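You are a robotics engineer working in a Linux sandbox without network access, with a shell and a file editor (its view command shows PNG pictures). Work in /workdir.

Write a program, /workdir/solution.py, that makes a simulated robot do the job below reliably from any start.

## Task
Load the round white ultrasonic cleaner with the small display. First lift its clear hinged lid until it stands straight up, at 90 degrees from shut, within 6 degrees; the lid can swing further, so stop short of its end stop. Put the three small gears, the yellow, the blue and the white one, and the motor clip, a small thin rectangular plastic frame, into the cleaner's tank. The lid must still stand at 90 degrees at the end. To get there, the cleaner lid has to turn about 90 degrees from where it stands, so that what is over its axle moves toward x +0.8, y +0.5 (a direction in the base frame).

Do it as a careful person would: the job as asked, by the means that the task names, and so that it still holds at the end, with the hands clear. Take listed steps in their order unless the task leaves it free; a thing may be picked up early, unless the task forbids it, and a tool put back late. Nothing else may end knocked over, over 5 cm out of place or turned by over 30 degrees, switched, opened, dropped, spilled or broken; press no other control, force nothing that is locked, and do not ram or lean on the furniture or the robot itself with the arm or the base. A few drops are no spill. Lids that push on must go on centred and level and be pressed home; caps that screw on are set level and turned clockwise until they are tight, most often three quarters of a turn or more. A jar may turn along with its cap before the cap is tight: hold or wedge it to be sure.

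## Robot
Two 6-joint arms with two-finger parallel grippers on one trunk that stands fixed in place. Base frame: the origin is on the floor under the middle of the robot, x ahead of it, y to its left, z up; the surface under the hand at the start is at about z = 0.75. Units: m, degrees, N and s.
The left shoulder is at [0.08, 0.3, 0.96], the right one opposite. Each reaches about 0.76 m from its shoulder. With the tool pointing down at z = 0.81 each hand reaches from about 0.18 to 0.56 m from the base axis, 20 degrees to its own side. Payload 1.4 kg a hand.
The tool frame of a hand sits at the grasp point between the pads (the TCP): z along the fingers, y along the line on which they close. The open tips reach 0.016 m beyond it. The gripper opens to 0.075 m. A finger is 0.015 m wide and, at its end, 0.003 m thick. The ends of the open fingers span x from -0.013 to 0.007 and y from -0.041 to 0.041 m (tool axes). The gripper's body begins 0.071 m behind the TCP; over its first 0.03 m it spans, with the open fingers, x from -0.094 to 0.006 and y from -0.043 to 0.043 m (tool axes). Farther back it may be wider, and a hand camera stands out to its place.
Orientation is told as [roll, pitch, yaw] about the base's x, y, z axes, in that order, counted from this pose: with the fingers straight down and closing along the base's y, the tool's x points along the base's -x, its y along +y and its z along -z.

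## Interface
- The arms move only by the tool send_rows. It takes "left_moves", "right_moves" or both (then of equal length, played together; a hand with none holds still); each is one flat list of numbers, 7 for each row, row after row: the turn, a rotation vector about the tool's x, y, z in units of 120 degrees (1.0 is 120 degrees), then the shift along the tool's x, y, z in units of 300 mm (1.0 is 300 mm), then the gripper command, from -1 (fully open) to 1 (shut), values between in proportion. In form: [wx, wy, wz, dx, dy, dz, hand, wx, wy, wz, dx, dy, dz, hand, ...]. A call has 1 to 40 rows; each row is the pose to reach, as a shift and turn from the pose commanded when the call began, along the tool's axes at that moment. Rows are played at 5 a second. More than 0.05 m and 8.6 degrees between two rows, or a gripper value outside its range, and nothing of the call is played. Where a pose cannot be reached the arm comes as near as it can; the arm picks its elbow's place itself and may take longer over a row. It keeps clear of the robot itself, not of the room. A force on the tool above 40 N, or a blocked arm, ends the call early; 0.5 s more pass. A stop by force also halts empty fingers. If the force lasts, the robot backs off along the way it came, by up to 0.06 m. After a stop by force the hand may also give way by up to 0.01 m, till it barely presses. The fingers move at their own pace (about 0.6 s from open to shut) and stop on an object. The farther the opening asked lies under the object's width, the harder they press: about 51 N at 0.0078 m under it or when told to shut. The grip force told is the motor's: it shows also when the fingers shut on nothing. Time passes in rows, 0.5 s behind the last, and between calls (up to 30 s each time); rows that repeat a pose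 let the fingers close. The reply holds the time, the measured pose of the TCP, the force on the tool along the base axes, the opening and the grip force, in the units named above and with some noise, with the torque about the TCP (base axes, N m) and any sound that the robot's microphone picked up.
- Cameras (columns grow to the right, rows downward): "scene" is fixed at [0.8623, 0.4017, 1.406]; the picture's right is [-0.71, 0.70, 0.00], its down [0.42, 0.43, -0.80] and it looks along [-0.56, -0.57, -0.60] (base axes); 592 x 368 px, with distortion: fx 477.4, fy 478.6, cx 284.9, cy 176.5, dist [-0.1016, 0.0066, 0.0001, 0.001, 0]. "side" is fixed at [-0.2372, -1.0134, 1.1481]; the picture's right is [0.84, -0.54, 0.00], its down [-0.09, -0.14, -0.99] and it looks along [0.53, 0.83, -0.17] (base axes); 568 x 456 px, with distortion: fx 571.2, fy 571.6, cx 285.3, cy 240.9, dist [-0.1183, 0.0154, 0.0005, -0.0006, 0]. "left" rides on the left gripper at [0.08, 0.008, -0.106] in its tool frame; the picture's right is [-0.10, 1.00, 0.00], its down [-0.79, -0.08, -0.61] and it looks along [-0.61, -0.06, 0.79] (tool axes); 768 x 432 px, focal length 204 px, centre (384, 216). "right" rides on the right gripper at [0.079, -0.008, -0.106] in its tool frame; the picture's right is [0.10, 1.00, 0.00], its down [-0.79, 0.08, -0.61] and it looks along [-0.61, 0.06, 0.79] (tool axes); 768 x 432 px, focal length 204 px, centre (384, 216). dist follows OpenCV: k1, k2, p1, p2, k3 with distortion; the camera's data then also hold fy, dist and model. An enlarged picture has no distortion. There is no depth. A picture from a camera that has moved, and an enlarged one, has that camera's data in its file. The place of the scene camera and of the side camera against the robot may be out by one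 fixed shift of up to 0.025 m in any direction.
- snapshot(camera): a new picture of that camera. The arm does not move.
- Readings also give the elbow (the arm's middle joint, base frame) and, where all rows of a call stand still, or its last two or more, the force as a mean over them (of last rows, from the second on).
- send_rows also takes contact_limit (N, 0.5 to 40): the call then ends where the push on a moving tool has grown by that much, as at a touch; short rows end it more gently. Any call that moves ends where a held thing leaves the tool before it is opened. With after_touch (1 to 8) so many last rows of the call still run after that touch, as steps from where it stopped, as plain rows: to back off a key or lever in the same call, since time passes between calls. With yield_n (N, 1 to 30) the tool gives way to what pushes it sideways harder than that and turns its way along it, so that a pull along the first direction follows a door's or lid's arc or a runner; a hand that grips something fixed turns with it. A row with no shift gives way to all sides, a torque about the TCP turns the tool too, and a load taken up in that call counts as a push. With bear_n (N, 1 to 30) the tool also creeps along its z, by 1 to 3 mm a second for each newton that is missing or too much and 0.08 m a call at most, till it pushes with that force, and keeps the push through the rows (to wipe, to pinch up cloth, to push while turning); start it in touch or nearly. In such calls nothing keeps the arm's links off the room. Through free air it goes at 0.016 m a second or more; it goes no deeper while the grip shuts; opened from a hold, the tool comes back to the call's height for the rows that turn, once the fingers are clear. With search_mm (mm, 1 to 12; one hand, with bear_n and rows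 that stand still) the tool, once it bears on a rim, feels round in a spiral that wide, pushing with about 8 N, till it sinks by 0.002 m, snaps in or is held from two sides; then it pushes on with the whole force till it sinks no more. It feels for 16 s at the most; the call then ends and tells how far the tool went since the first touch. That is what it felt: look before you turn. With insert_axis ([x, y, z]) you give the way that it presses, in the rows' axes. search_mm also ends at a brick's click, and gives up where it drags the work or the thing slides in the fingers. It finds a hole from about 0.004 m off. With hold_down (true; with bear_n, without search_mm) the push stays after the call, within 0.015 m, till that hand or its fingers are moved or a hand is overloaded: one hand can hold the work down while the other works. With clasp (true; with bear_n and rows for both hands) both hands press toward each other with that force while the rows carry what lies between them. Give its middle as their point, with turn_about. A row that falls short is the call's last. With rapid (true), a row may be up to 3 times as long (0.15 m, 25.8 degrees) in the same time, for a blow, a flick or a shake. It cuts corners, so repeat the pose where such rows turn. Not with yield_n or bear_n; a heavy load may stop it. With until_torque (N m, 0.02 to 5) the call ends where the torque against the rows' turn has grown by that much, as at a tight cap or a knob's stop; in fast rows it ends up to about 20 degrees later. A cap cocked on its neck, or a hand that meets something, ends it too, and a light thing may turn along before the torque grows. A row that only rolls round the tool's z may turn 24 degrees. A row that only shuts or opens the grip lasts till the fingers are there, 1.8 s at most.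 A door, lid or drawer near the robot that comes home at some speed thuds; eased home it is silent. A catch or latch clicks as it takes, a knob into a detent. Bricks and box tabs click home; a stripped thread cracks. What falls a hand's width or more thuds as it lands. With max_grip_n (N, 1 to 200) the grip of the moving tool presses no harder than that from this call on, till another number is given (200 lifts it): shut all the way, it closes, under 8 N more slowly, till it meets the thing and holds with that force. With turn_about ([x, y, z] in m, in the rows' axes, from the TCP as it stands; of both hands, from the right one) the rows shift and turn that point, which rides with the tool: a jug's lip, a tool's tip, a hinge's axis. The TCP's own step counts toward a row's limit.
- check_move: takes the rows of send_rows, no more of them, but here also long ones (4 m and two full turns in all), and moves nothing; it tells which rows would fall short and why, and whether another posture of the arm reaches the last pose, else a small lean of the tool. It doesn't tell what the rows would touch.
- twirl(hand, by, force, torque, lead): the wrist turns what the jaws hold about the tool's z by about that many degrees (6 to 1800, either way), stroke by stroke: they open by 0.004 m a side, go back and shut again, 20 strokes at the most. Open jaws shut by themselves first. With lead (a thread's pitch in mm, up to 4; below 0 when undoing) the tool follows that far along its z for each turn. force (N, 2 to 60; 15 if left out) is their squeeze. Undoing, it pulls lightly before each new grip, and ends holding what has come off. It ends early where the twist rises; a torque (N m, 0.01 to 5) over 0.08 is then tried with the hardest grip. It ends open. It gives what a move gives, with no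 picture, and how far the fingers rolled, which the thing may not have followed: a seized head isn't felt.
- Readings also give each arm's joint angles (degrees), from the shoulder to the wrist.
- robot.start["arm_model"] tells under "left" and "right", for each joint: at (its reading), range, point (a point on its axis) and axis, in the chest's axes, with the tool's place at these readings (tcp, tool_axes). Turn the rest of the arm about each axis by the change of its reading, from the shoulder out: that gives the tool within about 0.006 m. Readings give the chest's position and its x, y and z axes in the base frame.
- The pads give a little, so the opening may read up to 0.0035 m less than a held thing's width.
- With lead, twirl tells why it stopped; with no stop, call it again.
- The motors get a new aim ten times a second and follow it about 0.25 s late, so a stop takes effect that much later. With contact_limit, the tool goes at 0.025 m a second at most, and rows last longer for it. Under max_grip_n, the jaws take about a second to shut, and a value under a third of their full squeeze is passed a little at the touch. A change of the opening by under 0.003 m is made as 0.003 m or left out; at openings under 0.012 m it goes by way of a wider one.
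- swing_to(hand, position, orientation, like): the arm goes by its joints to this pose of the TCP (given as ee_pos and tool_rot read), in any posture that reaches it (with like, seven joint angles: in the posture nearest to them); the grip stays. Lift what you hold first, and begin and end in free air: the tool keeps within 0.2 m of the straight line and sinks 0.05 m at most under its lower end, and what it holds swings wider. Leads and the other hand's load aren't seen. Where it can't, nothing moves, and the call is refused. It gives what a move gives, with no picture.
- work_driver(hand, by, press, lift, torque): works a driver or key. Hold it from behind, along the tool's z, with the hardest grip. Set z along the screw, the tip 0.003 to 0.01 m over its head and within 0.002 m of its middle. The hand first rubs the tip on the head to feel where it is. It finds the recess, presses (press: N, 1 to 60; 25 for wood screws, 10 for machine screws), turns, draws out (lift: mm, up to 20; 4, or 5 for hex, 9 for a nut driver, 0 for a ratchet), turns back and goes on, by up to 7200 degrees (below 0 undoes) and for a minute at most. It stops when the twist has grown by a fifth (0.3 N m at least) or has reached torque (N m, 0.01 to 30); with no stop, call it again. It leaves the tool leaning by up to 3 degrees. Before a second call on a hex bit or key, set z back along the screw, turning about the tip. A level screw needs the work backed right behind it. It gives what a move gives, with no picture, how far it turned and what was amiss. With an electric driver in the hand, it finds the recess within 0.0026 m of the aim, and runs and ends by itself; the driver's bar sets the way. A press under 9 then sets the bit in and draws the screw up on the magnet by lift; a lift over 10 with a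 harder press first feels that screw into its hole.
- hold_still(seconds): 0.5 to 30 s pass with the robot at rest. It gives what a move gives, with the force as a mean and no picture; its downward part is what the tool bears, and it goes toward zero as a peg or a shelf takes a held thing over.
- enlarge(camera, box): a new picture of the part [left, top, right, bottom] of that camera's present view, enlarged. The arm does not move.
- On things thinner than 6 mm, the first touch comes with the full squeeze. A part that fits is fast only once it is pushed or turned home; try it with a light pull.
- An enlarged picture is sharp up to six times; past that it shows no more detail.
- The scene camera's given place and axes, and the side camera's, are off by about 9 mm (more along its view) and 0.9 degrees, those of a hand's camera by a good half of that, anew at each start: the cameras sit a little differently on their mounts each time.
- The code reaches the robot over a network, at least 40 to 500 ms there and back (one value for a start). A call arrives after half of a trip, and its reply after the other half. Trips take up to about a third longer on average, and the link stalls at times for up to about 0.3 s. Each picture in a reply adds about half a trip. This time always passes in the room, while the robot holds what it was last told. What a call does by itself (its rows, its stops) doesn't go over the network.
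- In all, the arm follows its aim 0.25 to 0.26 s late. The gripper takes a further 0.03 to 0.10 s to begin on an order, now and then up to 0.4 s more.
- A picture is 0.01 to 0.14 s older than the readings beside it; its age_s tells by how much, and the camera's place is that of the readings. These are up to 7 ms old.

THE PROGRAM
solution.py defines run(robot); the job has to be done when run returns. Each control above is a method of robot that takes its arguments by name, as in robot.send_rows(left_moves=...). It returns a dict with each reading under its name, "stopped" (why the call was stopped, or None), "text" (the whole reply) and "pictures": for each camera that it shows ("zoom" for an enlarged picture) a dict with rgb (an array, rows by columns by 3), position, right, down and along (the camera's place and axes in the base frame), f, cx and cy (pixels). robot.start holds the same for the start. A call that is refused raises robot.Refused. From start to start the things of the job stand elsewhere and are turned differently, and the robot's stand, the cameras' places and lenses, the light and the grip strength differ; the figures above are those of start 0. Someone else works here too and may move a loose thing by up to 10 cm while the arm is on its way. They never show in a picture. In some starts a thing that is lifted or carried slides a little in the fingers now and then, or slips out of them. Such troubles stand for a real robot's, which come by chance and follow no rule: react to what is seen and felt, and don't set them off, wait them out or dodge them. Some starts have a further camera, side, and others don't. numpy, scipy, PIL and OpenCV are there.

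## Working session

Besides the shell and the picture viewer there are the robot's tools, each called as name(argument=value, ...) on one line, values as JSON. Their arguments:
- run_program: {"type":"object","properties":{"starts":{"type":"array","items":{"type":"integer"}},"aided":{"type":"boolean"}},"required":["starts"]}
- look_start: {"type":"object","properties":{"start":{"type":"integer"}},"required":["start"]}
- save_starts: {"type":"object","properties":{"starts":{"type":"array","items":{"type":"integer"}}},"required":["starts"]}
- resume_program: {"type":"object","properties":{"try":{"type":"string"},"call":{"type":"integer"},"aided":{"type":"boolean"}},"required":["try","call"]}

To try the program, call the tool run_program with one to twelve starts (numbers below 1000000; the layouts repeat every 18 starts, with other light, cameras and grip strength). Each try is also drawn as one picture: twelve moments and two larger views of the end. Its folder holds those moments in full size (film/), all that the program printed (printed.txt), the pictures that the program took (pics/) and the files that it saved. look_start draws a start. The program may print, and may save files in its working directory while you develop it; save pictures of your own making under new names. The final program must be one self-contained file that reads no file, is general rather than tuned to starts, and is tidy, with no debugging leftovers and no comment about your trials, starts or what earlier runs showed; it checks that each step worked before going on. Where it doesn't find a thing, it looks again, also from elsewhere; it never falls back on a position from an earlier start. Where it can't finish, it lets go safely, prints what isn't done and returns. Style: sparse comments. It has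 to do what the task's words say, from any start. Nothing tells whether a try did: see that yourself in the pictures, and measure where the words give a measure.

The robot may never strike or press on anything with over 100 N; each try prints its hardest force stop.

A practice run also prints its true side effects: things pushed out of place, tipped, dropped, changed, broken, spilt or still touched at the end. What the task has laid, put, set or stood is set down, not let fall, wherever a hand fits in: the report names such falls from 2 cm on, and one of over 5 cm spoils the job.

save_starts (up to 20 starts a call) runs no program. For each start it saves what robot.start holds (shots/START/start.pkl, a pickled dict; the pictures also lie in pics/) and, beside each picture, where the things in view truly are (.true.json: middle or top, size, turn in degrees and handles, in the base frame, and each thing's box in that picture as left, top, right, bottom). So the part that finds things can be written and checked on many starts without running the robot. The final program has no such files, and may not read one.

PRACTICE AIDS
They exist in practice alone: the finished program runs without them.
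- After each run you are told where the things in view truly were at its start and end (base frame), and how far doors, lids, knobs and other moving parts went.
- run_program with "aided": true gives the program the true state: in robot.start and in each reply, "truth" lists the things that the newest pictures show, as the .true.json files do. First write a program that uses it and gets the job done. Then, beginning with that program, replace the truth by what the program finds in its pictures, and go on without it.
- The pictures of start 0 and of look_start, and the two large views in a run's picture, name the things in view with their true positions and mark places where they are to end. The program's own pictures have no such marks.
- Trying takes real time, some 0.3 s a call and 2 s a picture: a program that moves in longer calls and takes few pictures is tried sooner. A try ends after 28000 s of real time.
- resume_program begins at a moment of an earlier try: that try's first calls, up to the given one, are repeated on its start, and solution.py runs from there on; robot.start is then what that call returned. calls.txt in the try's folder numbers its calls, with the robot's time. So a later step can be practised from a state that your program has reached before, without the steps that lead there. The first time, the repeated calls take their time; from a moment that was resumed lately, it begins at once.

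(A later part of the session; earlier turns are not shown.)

```bash
cd /workdir; ls; ls src runs; cat build.sh; wc -l src/*; cat src/a_geom.py src/b_calib.py
```

```text
an1.py
an2.py
an3.py
an4.py
an5.py
an6.py
an7.py
base.py
build.sh
cal005.pkl
dev.py
ex1.py
ex2.py
ex3.py
ex4.py
ld.py
lib.py
mock.py
mont.py
pics
quad.pkl
runs
shots
solution.py
src
start0
summ.py
t1.py
t10.py
t11.py
t12.py
t13.py
t14.py
t15.py
t16.py
t17.py
t2.py
t3.py
t4.py
t5.py
t6.py
t7.py
t8.py
t9.py
v
runs:
002_start0
003_start0
003_start18
003_start3
004_start0
004_start18
005_start9
006_start0
006_start1
006_start12
006_start14
006_start16
006_start2
006_start5
006_start7
007_start12

src:
a_geom.py
b_calib.py
c_hand.py
d_arm.py
e_cleaner.py
f_parts.py
#!/bin/bash
cd /workdir; cat src/[a-z]_*.py > lib.py
  127 src/a_geom.py
  282 src/b_calib.py
   20 src/c_hand.py
  132 src/d_arm.py
  150 src/e_cleaner.py
  120 src/f_parts.py
  831 total
"""Open the ultrasonic cleaner's lid to 90 degrees and set three gears and the motor clip into its tank."""
from functools import cached_property

import cv2
import numpy as np
from scipy import ndimage
from scipy.spatial import cKDTree
from scipy.spatial.transform import Rotation

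TABLE = 0.75
UP = np.array([0.0, 0.0, 1.0])
DOWNWARD = np.diag([-1.0, 1.0, -1.0])
JOINTS = [0, 1, 3, 4, 5, 6]
RANDOM = np.random.default_rng(0)


class Trouble(Exception):
    """A step that could not be done."""


def unit(v):
    return v / np.linalg.norm(v, axis=-1, keepdims=True)


def turn(vector):
    return Rotation.from_rotvec(vector).as_matrix()


def turn_of(matrix):
    return Rotation.from_matrix(matrix).as_rotvec()


def squared_up(matrix):
    u, _, v = np.linalg.svd(matrix)
    return u @ v


def heading(v):
    return np.degrees(np.arctan2(v[1], v[0]))


def along(degrees):
    a = np.radians(degrees)
    return np.stack([np.cos(a), np.sin(a), 0 * a], -1)


def attitude(yaw, tilt):
    """Tool axes with level jaws, the fingers leaning out by tilt toward the heading yaw."""
    yaw, tilt = np.broadcast_arrays(yaw, tilt)
    angles = np.stack([0 * yaw, -tilt, yaw], -1)
    return Rotation.from_euler("xyz", angles, degrees=True).as_matrix() @ DOWNWARD


def skew(v):
    return np.cross(np.eye(3), np.asarray(v)[..., None, :])


class Chain:
    """Kinematics of one arm; joint angles may come in batches."""

    def __init__(self, model, chest, axes):
        self.home = np.radians(model["at"])[JOINTS]
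        self.low, self.high = np.radians(model["range"])[JOINTS].T
        self.points = chest + np.array(model["point"])[JOINTS] @ axes
        self.axes = unit(np.array(model["axis"])[JOINTS] @ axes)
        self.tcp = chest + np.array(model["tcp"]) @ axes
        self.tool = squared_up((np.array(model["tool_axes"]) @ axes).T)
        upper, fore = self.points[2] - self.points[1], self.points[3] - self.points[2]
        straight = self.home[2] - np.arccos(unit(upper) @ unit(fore))
        self.low, self.high = self.low + np.radians(2.5), self.high - np.radians(2.5)
        self.low[2] = straight + np.radians(6)
        self.skews = skew(self.axes)

    def frames(self, q):
        """TCP, tool axes, and each joint's place and axis."""
        d = np.asarray(q) - self.home
        rot, shift = np.eye(3), np.zeros(d.shape[:-1] + (3,))
        points, axes = [], []
        for j, k in enumerate(self.skews):
            points.append(rot @ self.points[j] + shift)
            axes.append(rot @ self.axes[j] + 0 * shift)
            a = d[..., j, None, None]
            rot = rot @ (np.eye(3) + np.sin(a) * k + (1 - np.cos(a)) * (k @ k))
            shift = points[-1] - rot @ self.points[j]
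        return rot @ self.tcp + shift, rot @ self.tool, np.stack(points, -2), np.stack(axes, -2)

    @staticmethod
    def jacobian(p, points, axes):
        return np.concatenate([np.cross(axes, p[..., None, :] - points), axes], -1).swapaxes(-1, -2)

    def solve(self, p, rot, q=None, frames=None, rounds=30):
        """Joint angles for poses, and whether they reach them."""
        p, rot = np.asarray(p, float), np.asarray(rot)
        shape = np.broadcast_shapes(p.shape[:-1], rot.shape[:-2])
        p = np.broadcast_to(p, shape + (3,)).reshape(-1, 3)
        rot = np.broadcast_to(rot, shape + (3, 3)).reshape(-1, 3, 3)
        q = np.broadcast_to(self.home if q is None else q, shape + (6,)).reshape(-1, 6).copy()
        scale = np.array([1, 1, 1, 0.15, 0.15, 0.15])
        for _ in range(rounds):
            at, axes_now, points, axes = (frames or self.frames)(q)
            miss = np.hstack([p - at, turn_of(rot @ axes_now.swapaxes(1, 2))]) * scale
            reached = np.abs(miss).max(1) < 1e-4
            if reached.all():
                break
            jac = self.jacobian(at, points, axes) * scale[:, None]
            jt = jac.swapaxes(1, 2)
            step = np.linalg.solve(jt @ jac + 2e-5 * np.eye(6), jt @ miss[..., None])[..., 0]
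            step /= np.maximum(1, np.abs(step).max(1, keepdims=True) / 0.4)
            q = np.clip(q + step, self.low, self.high)
        return q.reshape(shape + (6,)), reached.reshape(shape)


def plane_grid(centre, half, step, z):
    n = int(round(half / step))
    offsets = np.arange(-n, n + 1) * step
    x, y = np.meshgrid(centre[0] + offsets, centre[1] + offsets, indexing="ij")
    return np.stack([x, y, np.full_like(x, z)], -1)


def climb(score, start, spread, rounds=12, count=100):
    """The values near start with the best score; score takes a batch of them."""
    best, spread = np.array(start, float), np.array(spread, float)
    for _ in range(rounds):
        tried = best + spread * RANDOM.normal(size=(count, len(best)))
        tried = tried[np.argsort(-score(tried))[:count // 10]]
        best, spread = tried.mean(0), 0.55 * spread + 0.45 * tried.std(0)
    return best, score(best[None])[0]


# Errors of one arm: its joints' offsets, sag and play, the camera's mount and the place of its base.
OFFSET, SAG, PLAY, MOUNT, BASE = slice(0, 6), slice(6, 10), 10, slice(11, 17), slice(17, 23)
ERROR_MEAN = np.r_[[0] * 6, -0.02, -0.012, -0.07, -0.07, -0.002, [0] * 12]
ERROR_SIZE = np.r_[[0.04] * 6, 0.006, 0.008, 0.015, 0.04, 0.0005, [0.005] * 3, [0.01] * 3, [0.006] * 3, [0.01] * 3]
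VIEW_SLACK = np.array([0.0005] * 3 + [0.0018] * 3)


class Model:
    """Where one hand and its camera truly are, given the joint readings."""

    def __init__(self, chain):
        self.chain = chain
        self.errors = ERROR_MEAN.copy()
        self.last_way = np.zeros(6)
        self.tips_seen = []

    def loads(self, q, last_way=None):
        """The levers of the hand's weight about the joints that sag, and the side of its play that each joint is on."""
        p, rot, points, axes = self.chain.frames(q)
        levers = np.cross(axes, (p + rot @ [-0.03, 0, -0.09])[..., None, :] - points)[..., 2]
        return levers[..., 1:5], np.clip((self.last_way if last_way is None else last_way) + levers / 0.004, -1, 1)

    def frames(self, q, last_way=None):
        e = self.errors
        levers, sides = self.loads(q, last_way)
        bent = q + e[OFFSET] + e[PLAY] * sides
        bent[..., 1:5] += e[SAG] * levers
        p, rot, points, axes = self.chain.frames(bent)
        lean, foot = turn(e[BASE][3:]), self.chain.points[0]
        shift = foot + e[BASE][:3] - lean @ foot
        return p @ lean.T + shift, lean @ rot, points @ lean.T + shift, axes @ lean.T

    def solve(self, p, rot, q=None):
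        return self.chain.solve(p, rot, q, self.frames)

    def mount(self, errors=None):
        e = (self.errors if errors is None else errors)[MOUNT]
        return self.camera_place + e[:3], turn(e[3:]) @ self.camera_axes

    def camera(self, q, last_way=None):
        """The camera's place and axes, and how they change with the errors."""
        p, rot, points, axes = self.frames(q, last_way)
        place, mounted = self.mount()
        place = p + rot @ place
        jac = np.zeros((6, len(ERROR_SIZE)))
        jac[:, OFFSET] = self.chain.jacobian(place, points, axes)
        levers, sides = self.loads(q, last_way)
        jac[:, SAG] = jac[:, 1:5] * levers
        jac[:, PLAY] = jac[:, OFFSET] @ sides
        jac[:, MOUNT] = np.kron(np.eye(2), rot)
        jac[:, BASE] = np.eye(6)
        jac[:3, BASE][:, 3:] = -skew(place - self.chain.points[0])
        return place, rot @ mounted, jac

    def tip_misses(self, errors):
        """How far the fingertips are seen from where the mount puts them, in standard errors."""
        place, axes = self.mount(errors)
        local = (np.array([tip for tip, _ in self.tips_seen]) - place) @ axes
        return (local[:, :2] / local[:, 2:] - [ray[:2] for _, ray in self.tips_seen]).ravel() / 0.0008


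class View:
    """One standpoint of a hand's camera."""

    def __init__(self, model, q, opening):
        self.model, self.q, self.last_way, self.opening = model, q, model.last_way, opening
        self.slack = np.zeros(6)
        self.links = 0
        self.update()

    def update(self):
        place, axes, self.jac = self.model.camera(self.q, self.last_way)
        self.place, self.axes = place + self.slack[:3], turn(self.slack[3:]) @ axes

    def on_plane(self, rays, z=TABLE):
        d = rays @ self.axes.T
        return self.place + d * (z - self.place[2]) / np.minimum(d[..., 2:], -1e-3)


def chroma(rgb):
    v = np.log(rgb.astype(np.float32) + 6)
    return np.stack([v[..., 0] - v[..., 1], v[..., 1] - v[..., 2]], -1)


class Picture:
    """A picture, seen from its view's best known camera pose."""

    def __init__(self, data, view):
        self.rgb, self.view = np.ascontiguousarray(data["rgb"]), view
        self.k = np.array([[data["f"], 0, data["cx"] - 0.5], [0, data["f"], data["cy"] - 0.5], [0, 0, 1]])

    def project(self, points):
        local = (points - self.view.place) @ self.view.axes
        return local[..., :2] / np.maximum(local[..., 2:], 1e-4) * self.k[0, 0] + self.k[:2, 2]

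    def rays(self, uv):
        return np.concatenate([(uv - self.k[:2, 2]) / self.k[0, 0], np.ones(uv.shape[:-1] + (1,))], -1)

    def sample(self, image, points, outside=np.nan):
        """Values of an image of this picture at a two-dimensional array of points."""
        uv = np.clip(self.project(points), -9, 9999).astype(np.float32)
        return cv2.remap(image, uv[..., 0], uv[..., 1], cv2.INTER_LINEAR, borderValue=[outside] * 3)

    @cached_property
    def hidden(self):
        """Where the hand is in the way."""
        place, axes = self.view.model.mount()
        mask = np.zeros(self.rgb.shape[:2], np.uint8)
        for part in hand_parts(self.view.opening):
            local = ((part[:, None] + 0.002 * np.vstack([np.eye(3), -np.eye(3)])).reshape(-1, 3) - place) @ axes
            uv = local[:, :2] / local[:, 2:] * self.k[0, 0] + self.k[:2, 2]
            cv2.fillConvexPoly(mask, cv2.convexHull(np.round(uv).astype(np.int32)), 1)
        return mask > 0

    @cached_property
    def shade(self):
        grey = cv2.GaussianBlur(self.rgb[..., :2].mean(2, dtype=np.float32), (0, 0), 0.7)
        return np.where(self.hidden, np.nan, np.log(grey + 10)).astype(np.float32)

    @cached_property
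    def tint(self):
        """Red over green and green over blue, against the table's."""
        return chroma(cv2.GaussianBlur(self.rgb.astype(np.float32), (0, 0), 1.1)) - self.view.model.wood

    @cached_property
    def foreign(self):
        """From 0 on bare table to 1 on anything of another colour."""
        red, green = np.moveaxis(self.tint, -1, 0)
        off = np.maximum(np.abs(red - 0.35 * green) / 0.1, np.abs(green) / 0.2) + 2 * (self.shade < 3.5)
        return np.where(self.hidden, np.nan, np.clip(off - 0.5, 0, 1)).astype(np.float32)

    @cached_property
    def wood(self):
        return cv2.medianBlur((self.foreign < 0.5).astype(np.uint8), 3).astype(np.float32)


def wood_colour(pictures):
    """The commonest warm tint in a camera's pictures: that of the table."""
    tints = np.vstack([chroma(cv2.resize(p.rgb, None, fx=0.2, fy=0.2, interpolation=cv2.INTER_AREA)).reshape(-1, 2)
                       for p in pictures])
    counts, red, green = np.histogram2d(*tints.T, bins=60, range=[[-0.15, 0.5], [0.2, 0.7]])
    i, j = np.unravel_index(ndimage.gaussian_filter(counts, 2).argmax(), counts.shape)
    return np.float32([red[i:i + 2].mean(), green[j:j + 2].mean()])


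def find_fingertips(pictures):
    """Each open fingertip and its ray: the fingers are what stays dark while the view changes."""
    first = pictures[0]
    place, axes = first.view.model.mount()
    steady = np.sort([p.rgb[..., 0] for p in pictures], 0)[-2]
    seen = []
    for side in (-1, 1):
        tip = np.array([0.0055, side * (first.view.opening / 2 + 0.0015), 0.016])
        local = (tip - place) @ axes
        corner = np.round((first.k @ local)[:2] / local[2]).astype(int) - 45
        patch = steady[corner[1]:corner[1] + 100, corner[0]:corner[0] + 90]
        patch = cv2.resize(patch, None, fx=4, fy=4, interpolation=cv2.INTER_LINEAR)
        level = cv2.threshold(patch, 0, 1, cv2.THRESH_OTSU)[0]
        labels, _ = ndimage.label(patch < level)
        finger = labels == np.bincount(labels[-1], minlength=2)[1:].argmax() + 1
        rows, columns = np.nonzero(finger)
        if len(rows) and rows.min() > 0:
            apex = np.array([columns[rows < rows.min() + 6].mean(), rows.min()])
            seen.append((tip, first.rays(corner + (apex + 0.5) / 4 - 0.5)))
    return seen


class Calibration:
    """Finds the arms' errors from the table's grain, matched between views of the hands' cameras."""

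    def __init__(self, models):
        self.models, self.views, self.links = models, [], []
        self.sift = cv2.SIFT_create(2500, contrastThreshold=0.01, edgeThreshold=15)

    def find_features(self, picture):
        view, step = picture.view, 0.0007
        height = view.place[2] - TABLE
        ahead = view.axes[:, 2] * [1, 1, 0]
        grid = plane_grid(view.place + 0.6 * height * ahead, min(0.28, 0.06 + 1.1 * height), step, TABLE)
        usable = picture.sample(picture.wood, grid) > 0.9
        distance = np.linalg.norm(grid - view.place, axis=-1)
        depth = (grid - view.place) @ view.axes[:, 2]
        usable &= (depth * distance / (height * picture.k[0, 0]) < 0.0025) & (distance < 2.3 * height)
        grey = np.log(picture.sample(picture.rgb.sum(2, dtype=np.float32), grid, 0) + 15)
        weight = usable.astype(np.float32)
        grey -= cv2.GaussianBlur(grey * weight, (0, 0), 8) / (cv2.GaussianBlur(weight, (0, 0), 8) + 1e-6)
        grey = np.clip(128 + 500 * grey * weight, 0, 255).astype(np.uint8)
        found = self.sift.detect(grey, cv2.erode(usable.astype(np.uint8), np.ones((9, 9))))
        upright = [cv2.KeyPoint(*k.pt, k.size, 0, k.response, k.octave) for k in {k.pt: k for k in found}.values()]
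        view.rays, view.looks, view.focal = np.zeros((0, 3)), None, picture.k[0, 0]
        if len(upright) > 20:
            upright, view.looks = self.sift.compute(grey, upright)
            spots = grid[0, 0] + np.array([[k.pt[1], k.pt[0], 0] for k in upright]) * step
            view.rays = picture.rays(picture.project(spots))

    def match(self, a, b, reach):
        pa, pb = a.on_plane(a.rays)[:, :2], b.on_plane(b.rays)[:, :2]
        unlike = (a.looks ** 2).sum(1)[:, None] + (b.looks ** 2).sum(1) - 2 * a.looks @ b.looks.T
        apart = np.hypot(pa[:, :1] - pb[:, 0], pa[:, 1:] - pb[:, 1])
        unlike[apart > max(reach, 0.02)] = 1e9
        best, rows = unlike.argmin(1), np.arange(len(pa))
        first = unlike[rows, best].copy()
        unlike[rows, best] = 1e9
        i = np.flatnonzero((first < 0.6 * unlike.min(1)) & (first < 1.2e5) & (apart[rows, best] < reach))
        if len(i) < 15:
            return
        _, agree = cv2.findHomography(pa[i], pb[best[i]], cv2.RANSAC, 0.001)
        i = i[agree.ravel() > 0] if agree is not None else []
        if len(i) >= 15:
            i = np.random.default_rng(0).permutation(i)[:70]
            self.links.append((a, b, a.rays[i], b.rays[best[i]]))

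    def add(self, picture):
        view = picture.view
        self.find_features(picture)
        if view.looks is None:
            return
        tree = cKDTree(view.on_plane(view.rays))
        shared = [np.isfinite(tree.query(v.on_plane(v.rays), distance_upper_bound=0.01)[0]).sum() for v in self.views]
        settled = sum(v.model is view.model and v.links > 0 for v in self.views) >= 5
        for n in np.argsort(shared)[::-1][:7]:
            if shared[n] > 30:
                self.match(view, self.views[n], 0.012 if settled else 0.045)
        self.views.append(view)
        self.adjust()
        sound = [link for link in self.links if np.median(np.abs(self.transfer(*link)[0])) < 1]
        if len(sound) < len(self.links):
            self.links = sound
            self.adjust()
        for v in self.views:
            v.links = sum(v in link[:2] for link in self.links)

    @staticmethod
    def transfer(a, b, rays_a, rays_b):
        """Pixel misses in view b of table points of view a, and their change with both poses."""
        spots = a.on_plane(rays_a)
        da, db = spots - a.place, spots - b.place
        local = db @ b.axes
        flat = local[:, :2] / local[:, 2:]
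        lens = np.concatenate([np.broadcast_to(np.eye(2), (len(flat), 2, 2)), -flat[..., None]], 2)
        lens = b.focal * lens / local[:, 2, None, None] @ b.axes.T
        slide = lens @ (np.eye(3) - (da / da[:, 2:])[..., None] * UP)
        jac = np.concatenate([slide, -slide @ skew(da), -lens, lens @ skew(db)], 2)
        return b.focal * (flat - rays_b[:, :2]), jac

    def adjust(self):
        n = len(ERROR_SIZE)
        sizes = np.r_[np.tile(ERROR_SIZE, len(self.models)), np.tile(VIEW_SLACK, len(self.views))]
        means = np.r_[np.tile(ERROR_MEAN, len(self.models)), np.zeros(6 * len(self.views))]
        first = n * len(self.models)
        slot = {v: slice(6 * i, 6 * i + 6) for i, v in enumerate(self.views)}
        for soft in (8, 3, 1, 0.6, 0.5, 0.5):
            poses = np.zeros((6 * len(self.views), len(sizes)))
            poses[:, first:] = np.eye(len(poses))
            for v in self.views:
                poses[slot[v], n * self.models.index(v.model):][:, :n] = v.jac
            normal, pull = np.zeros((len(poses), len(poses))), np.zeros(len(poses))
            for a, b, rays_a, rays_b in self.links:
                miss, jac = self.transfer(a, b, rays_a, rays_b)
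                weight = np.repeat(1.5 / (1 + (miss ** 2).sum(1) / soft ** 2) ** 2, 2)
                index, jac = np.r_[slot[a], slot[b]], jac.reshape(-1, 12)
                normal[np.ix_(index, index)] += jac.T * weight @ jac
                pull[index] += jac.T @ (weight * miss.ravel())
            values = np.concatenate([m.errors for m in self.models] + [v.slack for v in self.views])
            trust = sizes ** -2.0
            trust[first:] /= np.repeat(1 + (values[first:] ** 2 * trust[first:]).reshape(-1, 6).sum(1) / 12, 6)
            normal = poses.T @ normal @ poses + np.diag(trust)
            pull = poses.T @ pull + (values - means) * trust
            for i, m in enumerate(self.models):
                if m.tips_seen:
                    miss = m.tip_misses(m.errors)
                    jac = np.array([m.tip_misses(m.errors + d) - miss for d in 1e-6 * np.eye(n)]) / 1e-6
                    normal[n * i:n * i + n, n * i:n * i + n] += jac @ jac.T
                    pull[n * i:n * i + n] += jac @ miss
            values -= np.linalg.solve(normal, pull)
            for i, m in enumerate(self.models):
                m.errors = values[n * i:n * i + n].copy()
            for v in self.views:
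                v.slack = values[first:][slot[v]].copy()
                v.update()
```

```bash
cd /workdir; cat src/c_hand.py src/d_arm.py src/e_cleaner.py
```

```text
# A finger's outline in the tool's x and z, with its thickness there.
FINGER = np.array([[0.007, 0.016, 0.003], [-0.005, 0.016, 0.003], [0.007, -0.012, 0.008], [-0.033, -0.012, 0.008],
                   [0.007, -0.033, 0.017], [-0.055, -0.033, 0.017], [0.007, -0.05, 0.025], [-0.097, -0.05, 0.025],
                   [0.007, -0.068, 0.025], [-0.097, -0.068, 0.025]])


def box(low, high):
    return np.array(np.meshgrid(*zip(low, high))).reshape(3, -1).T


def hand_parts(opening):
    """Corners of the hand's convex pieces in the tool frame."""
    parts = []
    for side in (-1, 1):
        for k in range(0, len(FINGER) - 2, 2):
            x, z, thick = FINGER[k:k + 4].T
            parts.append(np.vstack([np.c_[x, side * (opening / 2 + t), z] for t in (0 * thick, thick)]))
    return parts + [box((-0.097, -0.043, -0.09), (0.007, 0.043, -0.062)), box((-0.073, -0.029, -0.15), (-0.015, 0.029, -0.09))]


OPEN = 0.075
JOINT_LAG = np.radians([0.18, 0.62, 0.45, 0.22, 0.35, 0.2])
WIDE, SURVEY = (0, 0, 768, 432), (128, 0, 640, 288)


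def camera_pose(data):
    return np.array(data["position"], float), squared_up(np.c_[data["right"], data["down"], data["along"]])


class Arm:
    """One arm: its moves, made in joint space with the joints' friction allowed for, and its camera."""

    def __init__(self, robot, side):
        self.robot, self.side, start = robot, side, robot.start
        self.chain = Chain(start["arm_model"][side], np.array(start["chest position"]), np.array(start["chest axes"]))
        self.model = Model(self.chain)
        place, axes = camera_pose(start["pictures"][side])
        self.model.camera_place = self.chain.tool.T @ (place - self.chain.tcp)
        self.model.camera_axes = self.chain.tool.T @ axes
        self.q = self.chain.home.copy()
        self.read(start)
        self.aim, self.asked = self.q.copy(), OPEN

    def read(self, reply):
        self.reply = reply
        self.opening = reply[self.side + "_grip_width"]
        self.angles = np.radians(reply[self.side + "_joint angles"])[JOINTS]
        rot = Rotation.from_euler("xyz", reply[self.side + "_tool_rot"], degrees=True).as_matrix() @ DOWNWARD
        self.fuse(np.array(reply[self.side + "_ee_pos"]), rot, 1500)

    def fuse(self, p, rot, turn_weight):
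        """Joint angles from their coarse readings and the finer reading of the pose."""
        q, weight = self.angles.copy(), np.r_[[1e4] * 3, [turn_weight] * 3, [1500] * 6]
        for _ in range(2):
            at, axes_now, points, axes = self.chain.frames(q)
            miss = np.r_[p - at, turn_of(rot @ axes_now.T), self.angles - q]
            jac = np.vstack([self.chain.jacobian(at, points, axes), np.eye(6)])
            q += np.linalg.lstsq(jac * weight[:, None], miss * weight, rcond=None)[0]
        self.model.last_way = np.clip(self.model.last_way + (q - self.q) / 0.002, -1, 1)
        self.q = q

    def pose(self):
        return self.model.frames(self.q)[:2]

    def send(self, aims, opening=None, **options):
        """Play one row for each set of joint angles. Gives the reason for a stop, if any."""
        self.asked = self.asked if opening is None else opening
        grip = float(np.clip(1 - 2 * self.asked / OPEN, -1, 1))
        aims = np.clip(aims, self.chain.low - 0.03, self.chain.high + 0.03)
        for first in range(0, len(aims), 40):
            batch = aims[first:first + 40]
            p0, rot0, _, _ = self.chain.frames(self.aim)
            p, rot, _, _ = self.chain.frames(batch)
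            rows = np.c_[np.degrees(turn_of(rot0.T @ rot)) / 120, (p - p0) @ rot0 / 0.3, np.full(len(p), grip)]
            self.read(self.robot.send_rows(**{self.side + "_moves": rows.ravel().tolist()}, **options))
            self.aim = batch[-1]
            if self.reply["stopped"]:
                self.aim = self.q.copy()
                return self.reply["stopped"]
        return None

    def follow(self, path, speed=0.03, opening=None, **options):
        """Go through the joint angles of path, easing in and out, at most speed metres a row."""
        path = np.vstack([self.q, path])
        fine = np.vstack([path[:1]] + [np.linspace(a, b, 13)[1:] for a, b in zip(path, path[1:])])
        p, rot, _, _ = self.chain.frames(fine)
        turned = np.linalg.norm(turn_of(rot[1:] @ rot[:-1].swapaxes(1, 2)), axis=1)
        cost = np.max([np.linalg.norm(np.diff(p, axis=0), axis=1) / speed, turned / min(0.115, 9 * speed),
                       np.abs(np.diff(fine, axis=0)).max(1) / 0.13], 0)
        clock = np.r_[0, np.cumsum(cost + 1e-9)]
        count = int(np.ceil(clock[-1])) + 2
        pace = np.minimum(np.minimum(np.arange(1, count + 1), np.arange(count, 0, -1)) / 3, 1)
        while pace.sum() < clock[-1]:
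            pace = np.insert(pace, len(pace) // 2, 1)
        ticks = np.cumsum(pace) / pace.sum() * clock[-1]
        wanted = np.stack([np.interp(ticks, clock, column) for column in fine.T], 1)
        lead, aims = np.clip((self.aim - self.q) / JOINT_LAG, -1, 1), []
        for before, now in zip(np.vstack([self.q, wanted]), wanted):
            lead = np.clip(lead + (now - before) / 0.002, -1, 1)
            aims.append(now + lead * JOINT_LAG)
        return self.send(np.array(aims + aims[-1:]), opening, **options)

    def settle(self, p, rot, within=0.0007, tries=5):
        """Creep to a pose, leading each joint by its friction. Gives the distance that is left."""
        for _ in range(tries):
            if np.linalg.norm(self.pose()[0] - p) < within:
                break
            error = self.model.solve(p, rot, self.q)[0] - self.q
            at, _, points, axes = self.model.frames(self.q)
            matters = np.abs(error) * np.linalg.norm(np.cross(axes, at - points), axis=1) > 0.3 * within
            way = np.sign(error)
            lead = way * np.clip(way * (self.aim - self.q), 0.8 * JOINT_LAG, 3 * JOINT_LAG)
            aim = np.where(matters, self.q + 0.9 * error + lead, self.aim)
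            if self.send(np.linspace(self.aim, aim, 4)[[1, 2, 3, 3]]):
                break
        return np.linalg.norm(self.pose()[0] - p)

    def straight(self, p, rot, start=None):
        """Joint angles along the straight way to a pose."""
        start = self.q if start is None else start
        p0, rot0, _, _ = self.model.frames(start)
        swing = turn_of(rot @ rot0.T)
        n = int(max(np.linalg.norm(p - p0) / 0.01, np.linalg.norm(swing) / 0.08)) + 1
        share = np.arange(1, n + 1)[:, None] / n
        return self.model.solve(p0 + share * (p - p0), turn(share * swing) @ rot0, start)[0]

    def set_jaws(self, opening, rows=3, **options):
        return self.send(np.tile(self.aim, (rows, 1)), opening, **options)

    def look(self, window=WIDE, view=None):
        """A picture of a window of the camera's field; one taken from an earlier view's place shares that view."""
        if window == WIDE:
            data = self.robot.snapshot(camera=self.side)["pictures"][self.side]
        else:
            data = self.robot.enlarge(camera=self.side, box=[float(v) for v in window])["pictures"]["zoom"]
        if view is None:
            place, axes = camera_pose(data)
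            rot = axes @ self.model.camera_axes.T
            self.fuse(place - rot @ self.model.camera_place, rot, 3000)
            view = View(self.model, self.q, self.opening)
        return Picture(data, view)

    def look_at(self, point, radius, view=None):
        """An enlarged picture of a ball around a point."""
        place, axes, _ = self.model.camera(self.q)
        local = (point - place) @ axes
        centre = np.array([384, 216]) + 204 * local[:2] / max(local[2], 0.02)
        half = np.clip(204 * radius * np.linalg.norm(local) / max(local[2], 0.02) ** 2, 36, 200) * np.array([16 / 9, 1])
        centre = np.clip(centre, half, [768, 432] - half)
        return self.look((*(centre - half), *(centre + half)), view)


# The cleaner, measured from the middle of its rim with x toward the lid's tab.
BODY, MOUTH, RIM, DEPTH = 0.066, 0.053, 0.088, 0.057
BAND = (-0.0154, -0.0084)
PIVOT = np.array([-0.069, 0, 0.003])
TAB = np.array([[0.0597, -0.0127, 0.001], [0.0762, 0.0127, 0.005]])
HINGE = np.array([[-0.073, -0.013, 0.001], [-0.055, 0.013, 0.006]])
DISPLAY = np.array([[0.0747, -0.0363, -0.052], [0.095, 0.0055, -0.052]])
PANEL = np.array([[0.05, -0.047, -RIM], [0.103, 0.044, -0.049]])


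def outline(corners, eye, count=8):
    """Points round a flat box as it is seen from eye, and the outward directions across the view."""
    middle, half = corners.mean(0), (corners[1] - corners[0]) / 2
    out = np.repeat([[1, 0, 0], [-1, 0, 0], [0, 1, 0], [0, -1, 0]], count, 0)
    edge = np.cross(UP, out)
    points = middle + half * (out + edge * np.tile(np.linspace(-0.8, 0.8, count), 4)[:, None])
    across = unit(np.cross(edge, points - eye))
    across *= np.where((across * out).sum(1, keepdims=True) < 0, -1, 1)
    return points + half * UP * np.sign(across), across


def contrast(picture, points, across, width):
    """How much lighter the picture is on the side that across points to, from -1 to 1."""
    light, dark = (picture.sample(picture.shade, points + side * width * across) for side in (1, -1))
    return np.tanh((light - dark) / 0.5)


def band_spots(pictures):
    """The likeliest places of the cleaner, by its dark band, best first."""
    step = 0.003
    grid = plane_grid((0.5, 0), 0.45, step, TABLE + RIM + np.mean(BAND))
    i, j = np.indices(grid.shape[:2], dtype=np.float32)
    votes = 0
    for p in pictures:
        below, band, above = (p.sample(p.shade, grid + z * UP) for z in (-0.008, 0, 0.008))
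        ridge = np.nan_to_num(np.clip(np.minimum(below, above) - band, -0.1, 0.4))
        facing = np.arctan2(p.view.place[1] - grid[..., 1], p.view.place[0] - grid[..., 0])
        angles = (np.float32(facing + a) for a in np.radians(np.arange(-60, 61, 5)))
        seen = sum(cv2.remap(ridge, j + BODY / step * np.sin(a), i + BODY / step * np.cos(a), cv2.INTER_LINEAR)
                   for a in angles)
        votes = votes + np.maximum(seen / 25, 0) ** 2
    peaks = (votes == ndimage.maximum_filter(votes, 21)) & (votes > max(0.015, 0.4 * votes.max()))
    return grid[peaks][np.argsort(-votes[peaks])][:3]


class Cleaner:
    """The cleaner's pose and its lid's angle, fitted to edges in pictures."""

    def __init__(self, spot):
        self.pose = np.array([spot[0], spot[1], TABLE + RIM, 0, 0, 0])
        self.angle = 0.0

    @staticmethod
    def axes_of(pose):
        return turn(pose[..., 3:] * [1, 1, 0]) @ turn(pose[..., 3:] * UP)

    @property
    def middle(self):
        return self.pose[:3]

    @property
    def axes(self):
        return self.axes_of(self.pose)

    def lid_frame(self, angle):
        """Origin and axes that carry the shut lid's measures to this angle."""
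        swing = turn(np.radians(angle)[..., None] * [0, -1, 0])
        return self.middle + (PIVOT - swing @ PIVOT) @ self.axes.T, self.axes @ swing

    def tab(self, angle):
        origin, axes = self.lid_frame(angle)
        return origin + axes @ TAB.mean(0)

    def edges(self, picture, fittings):
        """The edges that a picture should show: points, directions across, and whether their sign is known."""
        eye = (picture.view.place - self.middle) @ self.axes
        ring = along(np.arange(0, 360, 5))
        near = ring[ring @ eye > BODY + 0.015]
        edges = [(near * BODY + z * UP, 0 * near + side * UP, True) for z, side in zip(BAND, (-1, 1))]
        edges.append((ring * MOUTH, 0.7 * ring, False))
        if fittings:
            points, across = outline(DISPLAY, eye, 12)
            to_eye = (eye - points) / (eye - points)[:, 2:]
            sight = points[:, None] + to_eye[:, None] * np.linspace(0, -DISPLAY[0, 2], 8)[:, None]
            seen = np.linalg.norm(sight[..., :2], axis=-1).min(1) > BODY + 0.002
            edges.append((points[seen], across[seen], True))
            if self.angle < 1:
                edges += [(*outline(corners, eye), True) for corners in (TAB, HINGE)]
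        return [edge for edge in edges if len(edge[0])]

    def scorer(self, pictures, widths, fittings=True):
        """A function that tells how well poses near the present one agree with the pictures."""
        expected = [(picture, edge) for picture in pictures for edge in self.edges(picture, fittings)]

        def score(poses):
            axes, total = self.axes_of(poses).swapaxes(1, 2), 0
            for picture, (points, across, signed) in expected:
                for width in widths:
                    seen = contrast(picture, poses[:, None, :3] + points @ axes, across @ axes, width)
                    total = total + np.nansum(seen - 0.15 if signed else 0.5 * np.abs(seen) - 0.1, 1)
            return total / len(widths) - 0.5 * ((poses[:, 3:5] / 0.03) ** 2).sum(1)
        return score

    def fit(self, pictures):
        """Find the pose from a rough place. Gives the score of the fit and its lead over other headings."""
        self.pose = climb(self.scorer(pictures, (0.002, 0.004), False), self.pose, [0.003] * 3 + [0.03, 0.03, 0])[0]
        self.pose = climb(self.scorer(pictures, (0.0007, 0.002), False), self.pose, [0.001] * 3 + [0.01, 0.01, 0])[0]
        yaws, scores = np.radians(np.arange(0, 360, 10)), []
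        for yaw in yaws:
            self.pose[5] = yaw
            poses = self.pose + np.radians(np.arange(-5, 5.0))[:, None] * np.eye(6)[5]
            scores.append(self.scorer(pictures, (0.001, 0.002))(poses).max())
        self.pose[5] = yaws[np.argmax(scores)]
        rival = np.max(scores, where=np.cos(yaws - self.pose[5]) < 0.9, initial=-np.inf)
        self.pose = climb(self.scorer(pictures, (0.001, 0.002)), self.pose, [0] * 5 + [0.06], 6, 50)[0]
        return self.refit(pictures), max(scores) - rival

    def refit(self, pictures, spread=0.001):
        """Follow a small change of the pose. Gives the score for each picture."""
        for widths, size in (((0.002, 0.004), spread), ((0.0006, 0.0015), 0.0006)):
            self.pose, score = climb(self.scorer(pictures, widths), self.pose, size * np.array([1, 1, 0.5, 5, 5, 12]))
        return score / len(pictures)

    def distance(self, points, lid=True):
        """Signed distance of points from the cleaner."""
        local = (points - self.middle) @ self.axes
        r, z = np.hypot(local[..., 0], local[..., 1]), local[..., 2]
        wall = np.maximum(r - BODY, MOUTH + 0.05 * np.minimum(z, 0) - r)
        gaps = [corner_distance(wall, z), corner_distance(r - BODY, z + DEPTH), box_distance(local, PANEL),
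                box_distance(local, HINGE)]
        if lid:
            gaps.append(self.lid_distance(points, self.angle))
        return np.min(gaps, 0)

    def lid_distance(self, points, angle, tab=True):
        origin, axes = self.lid_frame(angle)
        local = (points - origin[..., None, :]) @ axes
        disc = corner_distance(np.hypot(local[..., 0], local[..., 1]) - 0.063, np.abs(local[..., 2] - 0.0035) - 0.0035)
        return np.minimum(disc, box_distance(local, TAB)) if tab else disc


def corner_distance(*beyond):
    """Signed distance from a solid, given how far points lie beyond each of its square sides."""
    return np.sqrt(sum(np.maximum(b, 0) ** 2 for b in beyond)) + np.minimum(np.max(beyond, 0), 0)


def box_distance(points, corners):
    return corner_distance(*np.moveaxis(np.maximum(corners[0] - points, points - corners[1]), -1, 0))
```

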